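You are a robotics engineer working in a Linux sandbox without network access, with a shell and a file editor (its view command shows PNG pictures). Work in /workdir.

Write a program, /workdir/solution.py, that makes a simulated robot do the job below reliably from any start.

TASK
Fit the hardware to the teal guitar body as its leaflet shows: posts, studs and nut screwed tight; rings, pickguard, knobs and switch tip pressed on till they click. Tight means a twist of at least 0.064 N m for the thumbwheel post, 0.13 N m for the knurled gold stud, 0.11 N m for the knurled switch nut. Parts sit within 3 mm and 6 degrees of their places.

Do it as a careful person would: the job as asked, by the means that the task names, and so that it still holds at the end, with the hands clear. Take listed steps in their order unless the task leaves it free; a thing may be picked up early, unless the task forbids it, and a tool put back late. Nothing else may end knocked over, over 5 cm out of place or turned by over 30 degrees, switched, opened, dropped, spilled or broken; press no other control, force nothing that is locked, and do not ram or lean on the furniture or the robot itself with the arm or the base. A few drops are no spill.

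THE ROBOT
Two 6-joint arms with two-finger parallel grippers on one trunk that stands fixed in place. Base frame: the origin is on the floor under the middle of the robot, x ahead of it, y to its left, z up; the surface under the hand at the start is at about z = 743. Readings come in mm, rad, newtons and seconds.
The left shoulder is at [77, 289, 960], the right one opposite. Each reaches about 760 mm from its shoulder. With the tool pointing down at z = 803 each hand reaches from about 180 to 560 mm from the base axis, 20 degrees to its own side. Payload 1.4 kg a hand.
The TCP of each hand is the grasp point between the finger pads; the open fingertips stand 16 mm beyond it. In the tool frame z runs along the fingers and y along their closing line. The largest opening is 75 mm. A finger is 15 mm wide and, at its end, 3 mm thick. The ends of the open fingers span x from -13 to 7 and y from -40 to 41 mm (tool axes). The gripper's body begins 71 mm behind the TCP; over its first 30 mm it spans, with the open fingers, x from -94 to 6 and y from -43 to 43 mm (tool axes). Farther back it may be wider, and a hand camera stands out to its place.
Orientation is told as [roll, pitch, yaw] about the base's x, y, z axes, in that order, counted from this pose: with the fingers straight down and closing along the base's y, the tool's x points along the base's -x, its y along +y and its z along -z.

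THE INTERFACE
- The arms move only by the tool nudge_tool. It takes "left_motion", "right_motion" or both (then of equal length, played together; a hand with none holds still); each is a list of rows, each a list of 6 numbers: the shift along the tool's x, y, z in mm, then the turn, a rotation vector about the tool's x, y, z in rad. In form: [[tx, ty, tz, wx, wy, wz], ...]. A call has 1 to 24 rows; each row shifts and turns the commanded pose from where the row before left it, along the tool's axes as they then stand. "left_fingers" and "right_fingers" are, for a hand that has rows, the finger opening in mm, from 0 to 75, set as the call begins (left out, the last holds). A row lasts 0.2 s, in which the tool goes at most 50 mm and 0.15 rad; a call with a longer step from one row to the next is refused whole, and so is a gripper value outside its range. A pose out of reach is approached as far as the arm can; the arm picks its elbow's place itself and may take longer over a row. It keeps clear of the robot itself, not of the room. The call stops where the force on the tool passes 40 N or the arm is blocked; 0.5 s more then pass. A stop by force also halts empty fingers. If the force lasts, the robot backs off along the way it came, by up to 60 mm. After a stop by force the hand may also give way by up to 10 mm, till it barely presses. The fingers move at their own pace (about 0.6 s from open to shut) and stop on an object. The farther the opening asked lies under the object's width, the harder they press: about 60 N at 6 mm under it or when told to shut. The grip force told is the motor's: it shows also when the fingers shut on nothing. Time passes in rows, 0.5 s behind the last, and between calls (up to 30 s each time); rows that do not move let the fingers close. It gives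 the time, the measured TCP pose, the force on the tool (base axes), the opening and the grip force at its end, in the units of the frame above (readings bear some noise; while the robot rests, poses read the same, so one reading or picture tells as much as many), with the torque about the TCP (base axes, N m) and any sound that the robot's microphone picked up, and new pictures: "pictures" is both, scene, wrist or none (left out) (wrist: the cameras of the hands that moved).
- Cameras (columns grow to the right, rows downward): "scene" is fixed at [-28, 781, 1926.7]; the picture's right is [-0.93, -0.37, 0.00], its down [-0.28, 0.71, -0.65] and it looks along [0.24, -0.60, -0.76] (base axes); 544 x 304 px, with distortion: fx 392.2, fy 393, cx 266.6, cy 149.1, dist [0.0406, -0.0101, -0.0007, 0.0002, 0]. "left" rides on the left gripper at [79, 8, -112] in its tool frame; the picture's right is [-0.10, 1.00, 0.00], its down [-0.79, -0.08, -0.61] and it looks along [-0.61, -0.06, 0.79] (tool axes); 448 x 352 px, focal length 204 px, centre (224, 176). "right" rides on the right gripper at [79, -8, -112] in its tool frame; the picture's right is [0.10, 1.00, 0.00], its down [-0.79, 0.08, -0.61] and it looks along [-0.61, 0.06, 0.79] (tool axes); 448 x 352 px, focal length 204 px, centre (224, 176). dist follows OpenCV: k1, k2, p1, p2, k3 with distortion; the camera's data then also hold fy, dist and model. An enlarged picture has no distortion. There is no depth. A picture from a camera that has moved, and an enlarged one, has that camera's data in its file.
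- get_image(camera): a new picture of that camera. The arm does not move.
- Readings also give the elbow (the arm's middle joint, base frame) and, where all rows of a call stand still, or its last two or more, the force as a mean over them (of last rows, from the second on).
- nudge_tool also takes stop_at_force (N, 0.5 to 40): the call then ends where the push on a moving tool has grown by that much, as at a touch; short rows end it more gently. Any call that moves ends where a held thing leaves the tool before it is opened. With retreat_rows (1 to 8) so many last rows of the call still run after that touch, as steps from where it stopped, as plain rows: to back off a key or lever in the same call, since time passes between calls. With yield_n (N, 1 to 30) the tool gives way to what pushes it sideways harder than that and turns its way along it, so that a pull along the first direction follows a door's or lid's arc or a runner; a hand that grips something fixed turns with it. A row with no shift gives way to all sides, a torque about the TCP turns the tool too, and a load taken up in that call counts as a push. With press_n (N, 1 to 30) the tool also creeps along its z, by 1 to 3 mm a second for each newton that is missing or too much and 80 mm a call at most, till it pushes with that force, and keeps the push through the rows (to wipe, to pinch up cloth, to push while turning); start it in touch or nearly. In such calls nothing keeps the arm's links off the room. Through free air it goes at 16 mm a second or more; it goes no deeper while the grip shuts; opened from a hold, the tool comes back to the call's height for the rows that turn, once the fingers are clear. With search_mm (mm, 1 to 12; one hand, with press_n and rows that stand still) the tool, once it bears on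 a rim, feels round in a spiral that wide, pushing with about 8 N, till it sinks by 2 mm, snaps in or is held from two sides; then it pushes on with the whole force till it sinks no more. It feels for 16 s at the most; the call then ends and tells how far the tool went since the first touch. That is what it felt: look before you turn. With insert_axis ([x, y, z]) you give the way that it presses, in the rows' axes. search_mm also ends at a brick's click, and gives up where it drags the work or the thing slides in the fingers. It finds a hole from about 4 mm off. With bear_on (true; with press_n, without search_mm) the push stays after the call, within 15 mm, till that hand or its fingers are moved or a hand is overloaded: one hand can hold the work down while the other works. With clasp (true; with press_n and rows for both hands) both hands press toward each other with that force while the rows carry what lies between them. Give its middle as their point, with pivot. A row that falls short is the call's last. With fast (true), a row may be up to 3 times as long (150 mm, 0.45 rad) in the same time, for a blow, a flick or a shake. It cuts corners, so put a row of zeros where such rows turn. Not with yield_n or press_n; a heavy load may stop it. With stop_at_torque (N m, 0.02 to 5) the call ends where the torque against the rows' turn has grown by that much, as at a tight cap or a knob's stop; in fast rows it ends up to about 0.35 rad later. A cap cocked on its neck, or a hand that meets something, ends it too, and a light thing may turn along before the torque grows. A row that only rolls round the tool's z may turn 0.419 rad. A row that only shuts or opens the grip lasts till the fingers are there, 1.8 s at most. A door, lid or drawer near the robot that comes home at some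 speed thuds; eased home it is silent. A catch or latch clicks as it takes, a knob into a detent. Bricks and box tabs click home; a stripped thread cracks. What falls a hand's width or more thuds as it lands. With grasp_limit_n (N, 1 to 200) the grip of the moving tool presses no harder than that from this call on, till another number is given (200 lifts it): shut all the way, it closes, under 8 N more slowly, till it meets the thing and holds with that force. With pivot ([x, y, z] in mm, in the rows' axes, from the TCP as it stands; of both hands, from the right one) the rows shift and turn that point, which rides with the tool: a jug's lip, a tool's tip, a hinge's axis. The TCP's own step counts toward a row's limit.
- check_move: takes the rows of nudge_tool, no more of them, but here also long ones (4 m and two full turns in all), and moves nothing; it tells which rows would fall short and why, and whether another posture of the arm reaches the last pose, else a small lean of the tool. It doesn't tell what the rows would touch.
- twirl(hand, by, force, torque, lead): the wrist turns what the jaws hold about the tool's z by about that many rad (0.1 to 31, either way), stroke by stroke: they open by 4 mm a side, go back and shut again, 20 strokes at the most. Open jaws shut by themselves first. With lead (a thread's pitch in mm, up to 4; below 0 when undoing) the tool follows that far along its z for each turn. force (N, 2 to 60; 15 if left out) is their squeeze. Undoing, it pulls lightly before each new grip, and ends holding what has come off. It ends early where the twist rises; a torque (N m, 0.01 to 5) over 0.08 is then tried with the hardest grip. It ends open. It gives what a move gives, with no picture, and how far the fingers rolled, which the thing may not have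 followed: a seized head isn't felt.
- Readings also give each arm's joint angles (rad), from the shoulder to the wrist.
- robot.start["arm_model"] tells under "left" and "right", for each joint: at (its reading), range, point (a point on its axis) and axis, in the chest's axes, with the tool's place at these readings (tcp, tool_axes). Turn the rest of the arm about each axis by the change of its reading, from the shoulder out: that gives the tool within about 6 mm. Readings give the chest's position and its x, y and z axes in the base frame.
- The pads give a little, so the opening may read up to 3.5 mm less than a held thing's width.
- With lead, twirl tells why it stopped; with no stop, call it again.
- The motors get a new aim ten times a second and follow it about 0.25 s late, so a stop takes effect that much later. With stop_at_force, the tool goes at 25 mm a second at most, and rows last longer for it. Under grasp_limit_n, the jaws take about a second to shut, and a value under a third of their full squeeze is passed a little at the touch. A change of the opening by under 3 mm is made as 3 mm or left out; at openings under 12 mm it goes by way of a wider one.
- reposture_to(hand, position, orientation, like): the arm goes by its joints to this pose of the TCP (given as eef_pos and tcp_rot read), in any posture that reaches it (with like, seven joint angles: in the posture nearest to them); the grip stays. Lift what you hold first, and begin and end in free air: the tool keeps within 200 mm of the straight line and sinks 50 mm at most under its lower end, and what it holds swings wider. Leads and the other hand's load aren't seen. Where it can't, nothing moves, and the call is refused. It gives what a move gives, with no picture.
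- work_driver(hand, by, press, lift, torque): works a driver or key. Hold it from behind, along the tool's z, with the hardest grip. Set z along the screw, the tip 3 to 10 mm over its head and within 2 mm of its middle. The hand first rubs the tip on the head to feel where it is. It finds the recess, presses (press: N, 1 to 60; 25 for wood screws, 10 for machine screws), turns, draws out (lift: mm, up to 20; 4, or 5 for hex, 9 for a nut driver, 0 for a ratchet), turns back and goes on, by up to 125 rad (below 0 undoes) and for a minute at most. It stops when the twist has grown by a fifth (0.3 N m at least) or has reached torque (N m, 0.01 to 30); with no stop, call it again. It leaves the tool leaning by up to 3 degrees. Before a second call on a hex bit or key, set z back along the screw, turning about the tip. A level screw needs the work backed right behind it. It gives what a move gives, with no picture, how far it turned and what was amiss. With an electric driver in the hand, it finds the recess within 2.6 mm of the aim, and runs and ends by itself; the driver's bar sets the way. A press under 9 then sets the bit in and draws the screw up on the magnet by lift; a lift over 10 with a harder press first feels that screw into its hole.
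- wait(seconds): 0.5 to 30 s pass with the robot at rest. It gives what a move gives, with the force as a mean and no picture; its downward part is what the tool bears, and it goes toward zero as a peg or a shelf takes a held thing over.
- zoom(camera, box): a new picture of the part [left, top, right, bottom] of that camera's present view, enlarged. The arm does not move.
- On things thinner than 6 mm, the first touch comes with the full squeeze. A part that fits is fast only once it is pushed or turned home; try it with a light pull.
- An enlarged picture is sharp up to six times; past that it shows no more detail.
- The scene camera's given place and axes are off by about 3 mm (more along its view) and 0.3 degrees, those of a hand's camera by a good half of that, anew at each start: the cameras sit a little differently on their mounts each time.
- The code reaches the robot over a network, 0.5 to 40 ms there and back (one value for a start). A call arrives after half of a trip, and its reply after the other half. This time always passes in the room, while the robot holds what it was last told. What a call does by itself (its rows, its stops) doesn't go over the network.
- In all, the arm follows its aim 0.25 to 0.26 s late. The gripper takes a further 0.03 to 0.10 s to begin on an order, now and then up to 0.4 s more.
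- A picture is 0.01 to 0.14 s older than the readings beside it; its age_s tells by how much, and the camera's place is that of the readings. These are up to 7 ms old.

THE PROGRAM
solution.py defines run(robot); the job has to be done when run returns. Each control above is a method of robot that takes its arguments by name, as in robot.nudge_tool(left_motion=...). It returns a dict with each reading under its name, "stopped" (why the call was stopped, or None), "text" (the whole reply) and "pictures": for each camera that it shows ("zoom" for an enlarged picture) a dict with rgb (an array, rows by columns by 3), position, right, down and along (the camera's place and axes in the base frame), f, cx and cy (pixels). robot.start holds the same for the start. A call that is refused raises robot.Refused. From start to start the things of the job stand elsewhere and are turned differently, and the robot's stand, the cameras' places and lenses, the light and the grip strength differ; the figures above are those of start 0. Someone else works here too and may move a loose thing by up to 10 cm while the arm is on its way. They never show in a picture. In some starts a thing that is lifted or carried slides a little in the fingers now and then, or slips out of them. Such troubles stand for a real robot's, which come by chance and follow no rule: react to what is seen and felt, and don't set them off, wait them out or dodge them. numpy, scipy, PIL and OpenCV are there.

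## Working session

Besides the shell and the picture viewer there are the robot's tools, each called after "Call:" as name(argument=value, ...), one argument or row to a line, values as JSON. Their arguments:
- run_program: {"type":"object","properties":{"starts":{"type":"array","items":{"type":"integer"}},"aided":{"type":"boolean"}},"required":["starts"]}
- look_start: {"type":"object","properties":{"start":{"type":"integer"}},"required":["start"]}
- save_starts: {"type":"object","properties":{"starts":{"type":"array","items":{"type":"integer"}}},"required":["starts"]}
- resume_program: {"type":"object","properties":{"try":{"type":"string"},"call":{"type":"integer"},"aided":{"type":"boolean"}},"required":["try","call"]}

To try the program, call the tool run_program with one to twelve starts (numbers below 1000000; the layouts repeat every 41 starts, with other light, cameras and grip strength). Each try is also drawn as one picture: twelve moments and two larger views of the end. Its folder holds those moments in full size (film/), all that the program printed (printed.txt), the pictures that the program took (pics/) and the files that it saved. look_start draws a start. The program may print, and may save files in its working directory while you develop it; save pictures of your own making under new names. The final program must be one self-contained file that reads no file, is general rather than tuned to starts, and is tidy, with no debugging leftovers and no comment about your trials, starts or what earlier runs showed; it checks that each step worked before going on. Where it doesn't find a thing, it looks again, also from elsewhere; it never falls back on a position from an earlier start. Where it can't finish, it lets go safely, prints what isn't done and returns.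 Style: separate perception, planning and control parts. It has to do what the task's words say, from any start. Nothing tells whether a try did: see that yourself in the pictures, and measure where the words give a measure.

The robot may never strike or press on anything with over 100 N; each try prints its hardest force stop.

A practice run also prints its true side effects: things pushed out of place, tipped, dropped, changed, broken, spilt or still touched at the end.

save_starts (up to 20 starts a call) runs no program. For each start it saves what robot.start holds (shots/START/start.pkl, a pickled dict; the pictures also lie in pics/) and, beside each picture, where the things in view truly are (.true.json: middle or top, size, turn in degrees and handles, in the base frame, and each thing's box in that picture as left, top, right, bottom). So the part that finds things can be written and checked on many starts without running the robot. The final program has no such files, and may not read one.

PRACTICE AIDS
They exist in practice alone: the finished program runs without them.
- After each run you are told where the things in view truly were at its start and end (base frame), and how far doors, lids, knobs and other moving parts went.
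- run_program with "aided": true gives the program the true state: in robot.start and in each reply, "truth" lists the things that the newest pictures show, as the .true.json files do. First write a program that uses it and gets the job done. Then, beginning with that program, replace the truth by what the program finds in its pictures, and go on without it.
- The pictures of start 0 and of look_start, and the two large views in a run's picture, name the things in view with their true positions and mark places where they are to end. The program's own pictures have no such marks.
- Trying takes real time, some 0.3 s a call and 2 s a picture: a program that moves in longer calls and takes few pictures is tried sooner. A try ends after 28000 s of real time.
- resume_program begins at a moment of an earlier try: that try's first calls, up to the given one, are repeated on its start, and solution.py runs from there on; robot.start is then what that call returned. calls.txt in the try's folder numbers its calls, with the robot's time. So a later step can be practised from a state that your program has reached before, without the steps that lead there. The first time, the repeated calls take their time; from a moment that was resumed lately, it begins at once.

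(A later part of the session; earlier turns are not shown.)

View /workdir/v/a.png

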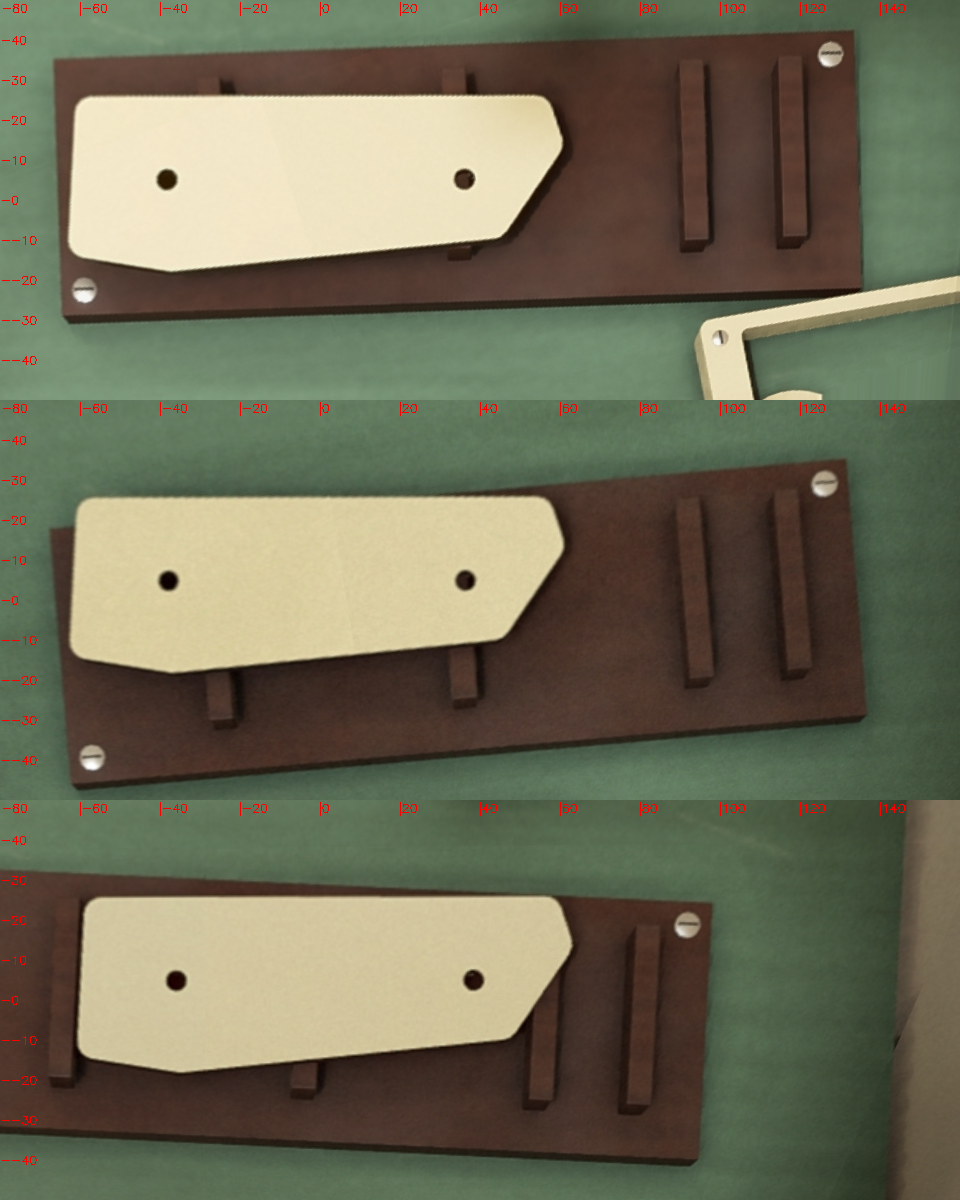

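```bash
cd /workdir && ls src dev | head -c 3000 && wc -l src/* && cat solution.py | head -c 1500
```

```text
dev:
C7.pkl
D10.pkl
D9.pkl
Fa.pkl
Fb.pkl
G7.pkl
G8.pkl
__pycache__
a0.py
ba.py
base.py
build.py
c.py
calib.py
d1.py
d10.py
d100.py
d101.py
d102.py
d103.py
d104.py
d105.py
d106.py
d11.py
d12.py
d13.py
d14.py
d15.py
d16.py
d17.py
d18.py
d19.py
d2.py
d20.py
d21.py
d22.py
d23.py
d24.py
d25.py
d26.py
d27.py
d28.py
d29.py
d3.py
d30.py
d31.py
d4.py
d40.py
d41.py
d42.py
d43.py
d44.py
d45.py
d46.py
d47.py
d48.py
d49.py
d5.py
d50.py
d51.py
d52.py
d53.py
d54.py
d6.py
d60.py
d61.py
d62.py
d63.py
d7.py
d71.py
d72.py
d73.py
d8.py
d80.py
d81.py
d82.py
d83.py
d9.py
d90.py
d91.py
d92.py
d93.py
d94.py
d95.py
dims.py
e.py
e1.py
e2.py
e3.py
e4.py
e70.py
e71.py
e72.py
e73.py
e74.py
e80.py
e90.py
e91.py
e92.py
e93.py
e94.py
ed.py
feet.py
finals.py
head.txt
lib.py
m.sh
n.sh
p.sh
pick.py
plot.py
raw.py
selfcol.pkl
show.py
slides.py
spy.py
stats.py
steps.py
tr.py

src:
00_head.py
10_geometry.py
15_kinematics.py
20_models.py
30_fitting.py
35_colours.py
37_parts.py
40_bench.py
45_closeup.py
50_planning.py
60_arm.py
70_survey.py
80_skills.py
90_job.py
    21 src/00_head.py
   253 src/10_geometry.py
    67 src/15_kinematics.py
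   235 src/20_models.py
   248 src/30_fitting.py
    71 src/35_colours.py
   162 src/37_parts.py
   255 src/40_bench.py
    90 src/45_closeup.py
   422 src/50_planning.py
   239 src/60_arm.py
   143 src/70_survey.py
   332 src/80_skills.py
   235 src/90_job.py
  2773 total
import sys; sys.path.insert(0,'/workdir/dev')
from spy import *
import traceback
def run(robot):
    robot=Spy(robot)
    try: work(robot)
    except Exception: say("".join(l for l in traceback.format_exc().splitlines(1) if not l.startswith("    ")))
    finally: robot.done()
from steps import *
def work(robot):
    F=begin(robot);steps(F,range(20));F.stand_clear()
```

```bash
cd /workdir && cat src/00_head* src/10_geometry* src/20_models*
```

```text
"""Fit the hardware to the teal guitar body, in the order of its leaflet."""

from contextlib import suppress
from functools import cache, cached_property
from itertools import product

import cv2
import numpy as np
from scipy.interpolate import CubicSpline
from scipy.optimize import least_squares, linear_sum_assignment
from scipy.spatial import ConvexHull
from scipy.spatial.distance import cdist
from scipy.spatial.transform import Rotation


class Trouble(Exception):
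    """A step did not go as planned."""


class Lost(Trouble):
    """A part is not where it was thought to be."""
# =====================================================================================================
# GEOMETRY: poses are 4 x 4 matrices in mm; shapes are edge samples, convex solids and coloured patches
# =====================================================================================================

X, Y, Z = np.eye(3)


def unit(v):
    v = np.asarray(v, float)
    return v / (np.linalg.norm(v, axis=-1, keepdims=True) + 1e-12)


def length(v):
    return float(np.linalg.norm(v))


def wrap(angle, period=2 * np.pi):
    return (angle + period / 2) % period - period / 2


def shift(*v):
    pose = np.eye(4)
    pose[:3, 3] = np.hstack(v)
    return pose


def turn(vector):
    pose = np.eye(4)
    pose[:3, :3] = cv2.Rodrigues(np.asarray(vector, float))[0]
    return pose


def turn_about(point, vector):
    return shift(point) @ turn(vector) @ shift(-np.asarray(point))


def rotvec(pose):
    return Rotation.from_matrix(pose[:3, :3]).as_rotvec()


def swing(a, b):
    """The least rotation vector that takes direction a to direction b."""
    axis = np.cross(unit(a), unit(b))
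    return unit(axis) * np.arctan2(length(axis), unit(a) @ unit(b))


def inverse(pose):
    out = np.eye(4)
    out[:3, :3] = pose[:3, :3].T
    out[:3, 3] = -pose[:3, :3].T @ pose[:3, 3]
    return out


def apply(pose, points):
    return np.asarray(points, float) @ pose[:3, :3].T + pose[:3, 3]


def origin(pose):
    return pose[:3, 3].copy()


def heading(pose):
    return float(np.arctan2(pose[1, 0], pose[0, 0]))


def lean(pose):
    return float(np.arccos(np.clip(pose[2, 2], -1, 1)))


def upright(pose):
    return turn_about(origin(pose), swing(pose[:3, 2], Z)) @ pose


def blend(a, b, share):
    pose = turn(share * rotvec(b @ inverse(a))) @ a
    pose[:3, 3] = (1 - share) * a[:3, 3] + share * b[:3, 3]
    return pose


def eased(count):
    """Shares of a way, in a little more than so many steps, that begin and end gently."""
    shares = np.linspace(0, 1, int(count) + 2)[1:]
    return 0.4 * shares + 0.3 * (1 - np.cos(np.pi * shares))


def circle(radius, x=0.0, y=0.0, sides=36, phase=0.0):
    angle = phase + np.arange(sides) * 2 * np.pi / sides
    return np.c_[x + radius * np.cos(angle), y + radius * np.sin(angle)]


def oblong(width, depth, radius=0.01, x=0.0, y=0.0):
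    """A rectangle with rounded corners, anticlockwise."""
    arc = np.linspace(0, np.pi / 2, int(2.5 + radius)) if radius > 0.1 else np.array([np.pi / 4])
    corners = []
    for k, (sx, sy) in enumerate([(1, 1), (-1, 1), (-1, -1), (1, -1)]):
        angle = arc + k * np.pi / 2
        corners.append(np.c_[x + sx * (width / 2 - radius) + radius * np.cos(angle),
                             y + sy * (depth / 2 - radius) + radius * np.sin(angle)])
    return np.vstack(corners)


def inside(polygon, point):
    """Signed distance of a point from a polygon's rim, positive within."""
    return cv2.pointPolygonTest(np.asarray(polygon, np.float32)[:, :2].copy(), (float(point[0]), float(point[1])), True)


class Solid:
    """The convex hull of some points."""

    def __init__(self, corners, planes=None):
        self.corners = np.asarray(corners, float)
        self.planes = np.unique(ConvexHull(self.corners).equations.round(5), axis=0) if planes is None else planes
        self.middle = (self.corners.min(0) + self.corners.max(0)) / 2
        self.radius = np.linalg.norm(self.corners - self.middle, axis=1).max()

    def moved(self, pose):
        return Solid(apply(pose, self.corners), self.planes @ inverse(pose))

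    def gap(self, points):
        """A lower bound of each point's distance from the solid, negative within."""
        return (points @ self.planes[:, :3].T + self.planes[:, 3]).max(1)

    def hides(self, points, eye, grow=-0.12):
        rays = unit(points - eye)
        sight = self.middle - eye
        near = np.flatnonzero(sight @ sight - (rays @ sight) ** 2 < (self.radius + abs(grow)) ** 2)
        start = points[near] @ self.planes[:, :3].T + self.planes[:, 3] - grow
        rate = -rays[near] @ self.planes[:, :3].T + 1e-9
        meet = -start / rate
        enter = np.where(rate < 0, meet, 0).max(1, initial=0)
        leave = np.where(rate > 0, meet, np.inf).min(1, initial=np.inf)
        hidden = np.zeros(len(points), bool)
        hidden[near] = enter < np.minimum(leave, np.linalg.norm(points[near] - eye, axis=1))
        return hidden


class Shape:
    """What a thing looks like and the room it takes, in its own frame."""

    def __init__(self, pitch=1.0):
        self.pitch = pitch
        self.edges = np.zeros((0, 15))   # point, tangent, normals of the two faces, crease or not, length, brighter side
        self.patches = np.zeros((0, 7))  # point, normal, colour
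        self.solids = []

    def lines(self, starts, ends, first, second, crease, brighter=0):
        size = np.linalg.norm(ends - starts, axis=1)
        count = np.where(size > 0.02, np.ceil(size / self.pitch + 0.013), 0).astype(int)
        index = np.repeat(np.arange(len(size)), count)
        share = np.concatenate([(np.arange(n) + 0.5) / max(n, 1) for n in count])[:, None]
        first, second = np.broadcast_to(first, starts.shape), np.broadcast_to(second, starts.shape)
        rows = np.c_[starts[index] + share * (ends - starts)[index], unit(ends - starts)[index], first[index],
                     second[index], np.broadcast_to(crease, size.shape)[index], size[index] / count[index],
                     np.full(len(index), brighter)]
        self.edges = np.vstack([self.edges, rows])
        return self

    def mark(self, outline, z, facing=1, closed=True, brighter=0):
        """A line on a level face: the rim of a hole, or of a patch that is brighter to its left (1) or right (-1)."""
        ring = np.c_[outline, np.full(len(outline), z)]
        last = None if closed else -1
        return self.lines(ring[:last], np.roll(ring, -1, 0)[:last], facing * Z, facing * Z, 1, brighter)

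    def paint(self, points, z, colour, normal=Z):
        points = np.atleast_2d(points)
        ones = np.ones((len(points), 1))
        self.patches = np.vstack([self.patches, np.c_[points, z * ones, normal * ones, colour * ones]])
        return self

    def block(self, outline, low, high):
        """A solid that shows no edges of its own."""
        self.solids.append(Solid([[*p, z] for p in outline for z in (low, high)]))
        return self

    def loft(self, outline, profile, colour=None, solid=True):
        """An outline swept through (inset, height) pairs, from below; a clockwise outline makes a hole."""
        side = unit((np.roll(outline, -1, 0) - outline) @ [[0, -1], [1, 0]])
        before = np.roll(side, 1, 0)
        mitre = (side + before) / (1 + (side * before).sum(1))[:, None]
        rings = [np.c_[outline - inset * mitre, np.full(len(outline), z)] for inset, z in profile]
        faces = [unit(np.c_[side * (z1 - z0), np.full(len(side), i1 - i0)])
                 for (i0, z0), (i1, z1) in zip(profile, profile[1:])]
        for ring, under, over in zip(rings, [-Z] + faces, faces + [Z]):
            self.lines(ring, np.roll(ring, -1, 0), under, over, (under * over).sum(1) < 0.84)
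        for low, high, face in zip(rings, rings[1:], faces):
            self.lines(low, high, face, np.roll(face, 1, 0), (face * np.roll(face, 1, 0)).sum(1) < 0.6)
            if colour is not None and high[0, 2] - low[0, 2] > 4:
                middle = (low + high + np.roll(low + high, -1, 0)) / 4
                self.paint(middle[::2, :2], middle[0, 2], colour, face[::2])
        if solid:
            self.solids.append(Solid(np.vstack(rings)))
        return self

    def lathe(self, profile, colour=None, x=0.0, y=0.0):
        """A convex body of revolution through (radius, height) pairs."""
        widest = max(r for r, _ in profile)
        return self.loft(circle(widest, x, y, 48 if widest > 4.4 else 24), [(widest - r, z) for r, z in profile], colour)

    def add(self, other, pose):
        spin = pose[:3, :3].T
        e, p = other.edges, other.patches
        self.edges = np.vstack([self.edges, np.c_[apply(pose, e[:, :3]), e[:, 3:6] @ spin, e[:, 6:9] @ spin,
                                                  e[:, 9:12] @ spin, e[:, 12:]]])
        self.patches = np.vstack([self.patches, np.c_[apply(pose, p[:, :3]), p[:, 3:6] @ spin, p[:, 6]]])
        self.solids += other.placed(pose)
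        return self

    def placed(self, pose):
        return [s.moved(pose) for s in self.solids]

    @cached_property
    def corners(self):
        points = np.vstack([s.corners for s in self.solids])
        return points[ConvexHull(points).vertices]

    @cached_property
    def middle(self):
        return (self.corners.min(0) + self.corners.max(0)) / 2

    @cached_property
    def radius(self):
        return float(np.linalg.norm(self.corners - self.middle, axis=1).max())

    def unhidden(self, rows, pose, eye, screens):
        own_eye = apply(inverse(pose), eye)
        for solid in self.solids:
            rows = rows[~solid.hides(rows[:, :3], own_eye)]
        if screens:
            sight = apply(pose, self.middle) - eye
            others, radii = np.array([s.middle for s in screens]) - eye, np.array([s.radius for s in screens])
            aside = np.linalg.norm(np.cross(others, unit(sight)), axis=1)
            spread = 1.2 * np.linalg.norm(rows[:, :3] - self.middle, axis=1).max(initial=0) / length(sight)
            for k in np.flatnonzero(aside < radii + 1 + spread * np.linalg.norm(others, axis=1)):
                rows = rows[~screens[k].hides(apply(pose, rows[:, :3]), eye, 0.6)]
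        return rows

    def outline_from(self, pose, eye, screens=(), wanted=None):
        """Points, tangents, lengths and brighter sides of the edges that an eye sees."""
        e = self.edges
        look = unit(apply(inverse(pose), eye) - e[:, :3])
        first, second = (look * e[:, 6:9]).sum(1), (look * e[:, 9:12]).sum(1)
        e = e[(first * second < 0) | ((e[:, 12] > 0) & (np.minimum(first, second) > 0))]
        if wanted is not None:
            e = e[wanted(apply(pose, e[:, :3]))]
        e = self.unhidden(e, pose, eye, screens)
        return apply(pose, e[:, :3]), e[:, 3:6] @ pose[:3, :3].T, e[:, 13], e[:, 14]

    def patches_from(self, pose, eye, screens=()):
        """Points and colours of the patches that an eye sees."""
        p = self.patches
        p = p[(unit(apply(inverse(pose), eye) - p[:, :3]) * p[:, 3:6]).sum(1) > 0.3]
        p = self.unhidden(p, pose, eye, screens)
        return apply(pose, p[:, :3]), p[:, 6].astype(int)
# =====================================================================================================
# THE THINGS: each part has its origin in the middle of its foot and its z up, as it is fitted
# =====================================================================================================

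GREEN, CREAM, GOLD, AMBER, BLACK, STEEL, TEAL = range(7)

# The body's frame: on its top, in the middle pickup cavity; x toward the neck.
POST_HOLES = [(-102, 37), (-102, -37)]
STUD_HOLES = [(-150, 41), (-150, -41)]
CAVITIES = [(-56, 0), (0, 0), (56, 0)]
GUARD_PINS = [(-6, -71), (66, -71)]
TONE_POTS = [(-126, -80), (-174, -98)]
VOLUME_POTS = [(-74, -98), (-120, -126)]
SWITCH = (116, 84)
BINDING = 3.3    # the width of the cream strip along the rim
BODY_RIM = [(161.0, 29.6), (151.5, 32.7), (144.0, 36.4), (142.5, 45.9), (151.7, 57.1), (165.5, 64.6), (171.3, 75.4),
            (169.7, 93.6), (156.1, 108.9), (129.6, 119.2), (100.2, 121.4), (79.0, 116.5), (55.6, 105.9), (31.5, 97.8),
            (10.6, 97.7), (-17.5, 107.4), (-50.9, 130.8), (-82.6, 145.5), (-117.8, 150.0), (-156.1, 142.3),
            (-191.1, 119.8), (-214.4, 86.9), (-228.1, 42.7), (-231.0, 0.0), (-228.3, -43.3), (-216.9, -83.8),
            (-194.6, -119.4), (-164.7, -141.5), (-125.0, -151.9), (-89.3, -149.1), (-57.9, -136.5), (-27.9, -114.0),
            (-4.4, -101.8), (17.6, -99.1), (40.0, -103.1), (59.2, -111.4), (77.9, -118.4), (100.1, -120.7),
            (119.3, -114.9), (128.9, -98.8), (125.5, -82.5), (112.9, -66.7), (108.2, -55.2), (116.7, -40.6),
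            (135.1, -33.6), (152.1, -32.9), (160.1, -30.2)]


def body_rim():
    along = np.r_[0, np.cumsum(np.linalg.norm(np.diff(BODY_RIM, axis=0), axis=1))]
    return CubicSpline(along, BODY_RIM)(np.linspace(0, along[-1], 500))


def body_shape():
    rim = body_rim()
    s = Shape(1.5).mark(rim, 0, closed=False, brighter=1)
    s.mark((rim + BINDING * unit(np.gradient(rim, axis=0) @ [[0, 1], [-1, 0]]))[::2], 0, closed=False, brighter=-1)
    s.mark(np.array([(160, 27.4), (88.1, 27.4), (88.1, -27.4), (160, -27.4)]), 0, closed=False)
    for place in CAVITIES:
        s.mark(oblong(37.9, 69.9, 2.1, *place), 0)
    for place in POST_HOLES:
        s.mark(circle(6.1, *place), 0.4).mark(circle(3.15, *place), 0.4)
    for place in STUD_HOLES:
        s.lathe([(5.95, 0), (5.95, 3.05)], None, *place).mark(circle(3.9, *place), 3.05)
    for place in GUARD_PINS:
        s.lathe([(5.05, 0), (5.05, 6.0)], None, *place)
        s.lathe([(1.95, 6.0), (1.95, 11.0), (1.0, 12.0)], None, *place)
    for place in TONE_POTS + VOLUME_POTS:
        s.loft(circle(6.6, *place, 6, np.pi / 6), [(0, 0), (0, 3.0)])
        s.lathe([(2.9, 3.0), (2.9, 12.9), (2.0, 14.0)], None, *place)
    s.lathe([(5.96, 0), (5.96, 8.2), (5.0, 10.1)], None, *SWITCH)
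    return s.lathe([(2.0, 10.1), (2.0, 27.1), (1.0, 28.1)], None, *SWITCH)


def post_shape():
    s = Shape().lathe([(1.95, 0), (2.95, 1.05), (2.95, 9.0)]).lathe([(8.58, 9.0), (8.58, 17.0)])
    return s.lathe([(2.0, 17.0), (2.0, 28.8), (1.0, 30.0)]).paint(circle(5, sides=12), 17, STEEL)


def stud_shape():
    s = Shape().lathe([(2.5, 0), (3.45, 0.95), (3.45, 16.0)], GOLD)
    s.lathe([(9.62, 16.0), (9.62, 24.0), (6.2, 25.2), (1, 26.0)], GOLD)
    return s.paint(circle(4, sides=12), 26, GOLD)


def knob_shape(colour):
    s = Shape().lathe([(12.5, 0), (12.5, 13.9), (10.95, 15.45)], colour).mark(circle(7.1), 15.7)
    return s.paint(circle(9, sides=12), 15.45, colour).paint(circle(4, sides=8), 15.7, STEEL)


def washer_shape(radius, bore, height, colour):
    s = Shape().lathe([(radius, 0), (radius, height)]).mark(circle(bore), height).mark(circle(bore), 0, -1)
    return s.paint(circle((radius + bore) / 2, sides=16), height, colour)


def nut_shape():
    return washer_shape(9.62, 6.45, 7.05, STEEL)


def plate_shape():
    return washer_shape(17, 6.36, 3.0, CREAM)


def tip_shape():
    s = Shape().lathe([(5.22, 0), (5.22, 14.7), (4.65, 16.9), (3.0, 18.7)], CREAM)
    return s.paint(circle(1, sides=4), 18.7, CREAM)


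def tailpiece_shape():
    s = Shape().loft(oblong(17.2, 60.0, 2), [(0, 0), (0, 12.4), (1.3, 13.7), (2.4, 14.0)], GOLD)
    for y in (-41, 41):
        s.lathe([(11, 0), (11, 6.8)], None, 0, y).mark(circle(6.6, 0, y), 6.8).paint(circle(9, 0, y, 6), 6.8, GOLD)
    return s.paint([(0, y) for y in range(-24, 25, 6)], 14.0, GOLD)


def bridge_shape():
    s = Shape().loft(oblong(14.1, 88.1, 6.9), [(0, 0), (0, 9.0)])
    for y in (-37, 37):
        s.mark(circle(2.65, 0, y, 24), 9.0).paint(circle(5, 0, y, 6), 9.0, STEEL)
    for y in 5.2 * np.arange(-5, 6, 2):
        s.loft(oblong(7.7, 8.6, y=y), [(0, 9.0), (0, 9.3)]).block(oblong(3, 8.6, y=y), 9.0, 11.5).paint((0, y), 12, GOLD)
    return s


def humbucker_shape(colour):
    s = Shape(1.5).loft(oblong(36.9, 68.9, 3.0), [(0, 0), (0, 2.0)]).paint(circle(13, sides=12) * [1, 2], 0, GOLD, -Z)
    if colour == STEEL:
        s.loft(oblong(36.9, 68.85, 2.6), [(0, 3.2), (0, 20.5), (0.3, 21.5), (1.0, 22.2), (2.1, 22.5)])
    else:
        s.loft(oblong(35.0, 67.0, 6.0), [(0, 2.0), (0, 20.0)], BLACK)
        for x in (-9.5, 9.5):
            s.loft(oblong(18.16, 69.1, 8.2, x), [(0, 20.0), (0, 22.6)])
    for x in (-9.4, 9.4):
        for k in range(-5, 6, 2):
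            s.mark(circle(2.46, x, k * 5.08, 12), 23)
        s.paint([(x, k * 5.08) for k in range(-4, 5, 2)] * 2, 22.6, colour)
    return s


def ring_shape():
    s = Shape(1.5).loft(oblong(46.15, 90.1, 3.1), [(0, 0), (0, 8.0)], solid=False)
    s.loft(oblong(38.3, 70.25, 2.0)[::-1], [(0, 0), (0, 8.0)], solid=False)
    for sign in (-1, 1):
        s.block(oblong(4, 86, x=21 * sign), 0, 8.0).block(oblong(42, 10, y=40 * sign), 0, 8.0)
        s.paint([(21 * sign, y) for y in range(-30, 31, 12)] + [(x, 40 * sign) for x in (-10, 0, 10)], 8.0, CREAM)
    return s


def pickguard_shape():
    rim = np.array([(-59.97, -15.97), (-57.25, -18.66), (-34.76, -22.26), (44.15, -14.19), (47.04, -11.46),
                    (60.13, 8.33), (56.92, 18.42), (53.84, 20.48), (-55.86, 20.19), (-58.34, 17.09)])
    s = Shape(1.5).mark(rim, 2.7).block(rim, 0, 2.7)
    for x in (-36, 36):
        s.mark(circle(2.35, x, 0, 24), 2.7)
    return s.paint([(x, y) for x in range(-48, 50, 19) for y in (-8, 12)], 2.7, CREAM)


def finger_solids(sign):
    levels = [(16.3, -4.8, 5, 1.8), (10, -11.5, 5, 3.1), (-12, -37, 5.8, 6.9), (-38, -72, 6.5, 18), (-56, -78, 7, 22)]
    rings = [[(x, y * sign, z) for x in (back, front) for y in (0, thick)] for z, back, front, thick in levels]
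    return [Solid(sum(rings[:3], [])), Solid(sum(rings[2:], []))]


FINGERS = {sign: finger_solids(sign) for sign in (-1, 1)}
PALM = Solid([(x, y, z) for x in (-94, 8) for y in (-46, 46) for z in (-101, -54)])
TRUNK_FRONT, TRUNK_TOP, TRUNK_SIDE = 166.0, 860.0, 460.0
TRUNK_EDGE = Solid([(TRUNK_FRONT + x, y, TRUNK_TOP + z) for x in (-45, 3) for y in (-60, 60) for z in (-30, 0)])


def hand_solids(tool, opening):
    return [s.moved(tool @ shift(0, sign * opening / 2, 0)) for sign in FINGERS for s in FINGERS[sign]] + [PALM.moved(tool)]


def fingers_shape(opening):
    """The outline of both fingers as the hand's own camera sees it."""
    outline = np.array([(6.5, 18.2, -38), (5.8, 7.85, -11.64), (5.2, 4.8, 7), (5.2, 3.9, 12.5), (5.2, 0.66, 16.3),
                        (-4.35, 0.22, 16.3), (-16.76, 0.22, 2.65), (-23, 0.66, 0), (-37, 1.98, -12)])
    s = Shape(0.7)
    for sign in (-1, 1):
        points = (outline + Y * opening / 2) * [1, sign, 1]
        s.lines(points[:-1], points[1:], -Z, -Z, 1)
    return s


def camera_mount(sign):
    mount = shift(79.1, 7.8 * sign, -112.2)
    right, along = unit([-0.0975 * sign, 0.9952, 0]), unit([-0.609, -0.05966 * sign, 0.791])
    mount[:3, :3] = np.column_stack([right, np.cross(along, right), along])
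    return mount


BODY = body_shape()
BODY_SLAB = Solid([(x, y, z) for x in (-220, 160) for y in (-100, 100) for z in (-40, -0.8)])
BODY_HEIGHT = 45.0     # of its top over the table
BODY_LEVEL = 785.0     # of its top, roughly


class Kind:
    """A kind of part, how it can lie and be held, and how it is made fast.

    folds: its rotational symmetry, 0 if round. grips: (x, y, yaw of the hand, width between the fingers);
    pinches: makeshift grips, only for moving it about. floor: the lowest the fingers may reach on it.
    entries: the heights over its seat at which it has to find its way into or over something.
    rest: the height at which it stays till it is pressed or screwed. torque (N m) is for screwed parts.
    lying: the turns about its y with which it can rest on a table, the handiest first.
    hooks: the places by which it is drawn along.
    """

    def __init__(self, name, shape, folds, grips, floor, entries, rest=0.0, clicks=False, torque=0.0,
                 pinches=(), lying=(), hooks=((0, 0),)):
        self.name, self.shape, self.folds, self.grips, self.floor = name, shape, folds, grips, floor
        self.entries, self.rest, self.clicks, self.torque = entries, rest, clicks, torque
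        self.caught = max(rest + 2.5, entries[-1] - 1.8 if torque else 0)    # a thread may catch as soon as it is in
        self.pinches = list(pinches) or [(-0.16 * grips[0][3], *grips[0][1:])] * (not folds)
        self.lying, self.hooks = np.radians(lying), np.c_[hooks, np.full(len(hooks), shape.middle[2])]
        self.colours = sorted(set(shape.patches[:, 6].astype(int)))


def across(width, *places, askew=(0,)):
    return [(0, y, np.pi / 2 + yaw, width) for y in places for yaw in askew]


def around(width):
    return [(0, 0, 0, width)]


def guard_grips(*askew):
    return [(x, 0.6 + 0.052 * x, 0.052 + way + yaw, 38.9 - 0.104 * x + 16 * abs(yaw))
            for x in (0, -19, 19) for way in (0, np.pi) for yaw in askew]


POST = Kind("thumbwheel post", post_shape(), 0, around(17.2), 10.0, [9.0], 3.0, torque=0.064, lying=[90, 118, 58])
STUD = Kind("gold stud", stud_shape(), 0, around(19.2), 19.0, [12.2], 6.0, torque=0.13, lying=[90, 70, 180])
NUT = Kind("switch nut", nut_shape(), 0, around(19.2), 1.5, [25.2, 7.1], 5.0, torque=0.11, lying=[90])
TAILPIECE = Kind("tailpiece", tailpiece_shape(), 2, across(17.2, 0, -14, 14), 1.5, [3.1], lying=[90, 180],
                 pinches=across(22, -41, 41, askew=(-0.25, 0, 0.25)) + across(24, -20, 20, askew=(-0.4, 0.4)),
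                 hooks=[(0, -22), (0, 22)])
BRIDGE = Kind("bridge", bridge_shape(), 2, across(14.1, 0, -16, 16), 1.8, [13.0], lying=[90, 180],
              pinches=across(14.1, -34, 34) + across(21, -32, 32, askew=(-0.4, 0.4)), hooks=[(0, -18), (0, 18)])
HUMBUCKERS = [Kind(f"{name} humbucker", humbucker_shape(colour), 2, across(37, 0, -14, 14) + around(69), 13.5, [12.0],
                   lying=[90, 180]) for name, colour in (("black", BLACK), ("silver", STEEL), ("cream", CREAM))]
RING = Kind("pickup ring", ring_shape(), 2, across(46.1, 0, -12, 12), 1.8, [11.1], 1.25, clicks=True,
            pinches=across(46.1, -30, 30) + [(0, 40 * side, 0, 10) for side in (-1, 1)]
            + [(21 * side, y, np.pi / 2, 4) for side in (-1, 1) for y in (-18, 0)],
            hooks=[(0, -40), (0, 40), (-21, 0), (21, 0)])
PICKGUARD = Kind("pickguard", pickguard_shape(), 1, guard_grips(0), -3.2, [6.0], 1.25, clicks=True,
                 pinches=guard_grips(-0.35, 0.35), hooks=[(-30, 0), (30, 0)])
TONE_KNOB, VOLUME_KNOB = (Kind(f"{name} knob", knob_shape(colour), 0, around(25), 3.0, [11.0], 1.25, clicks=True,
                               lying=[90, 180]) for name, colour in (("black", BLACK), ("amber", AMBER)))
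PLATE = Kind("switch plate", plate_shape(), 0, around(34), 0.0, [28.2, 9.5])
TIP = Kind("switch tip", tip_shape(), 0, around(10.5), 4.0, [12.0], 4.5, clicks=True, lying=[90])

# The leaflet's steps: what goes where, as the seated part's pose in the body's frame.
STEPS = [(kind, shift(*place, height)) for kind, places, height in [
    (POST, POST_HOLES, -8.6), (TAILPIECE, [np.mean(STUD_HOLES, 0)], 0), (STUD, STUD_HOLES, -9.2),
    (BRIDGE, [np.mean(POST_HOLES, 0)], 8.4), *[(kind, [place], -12) for kind, place in zip(HUMBUCKERS, CAVITIES)],
    (RING, CAVITIES, 0), (PICKGUARD, [np.mean(GUARD_PINS, 0)], 6), (TONE_KNOB, TONE_POTS, 3),
    (VOLUME_KNOB, VOLUME_POTS, 3), (PLATE, [SWITCH], 0), (NUT, [SWITCH], 3), (TIP, [SWITCH], 16)] for place in places]
```

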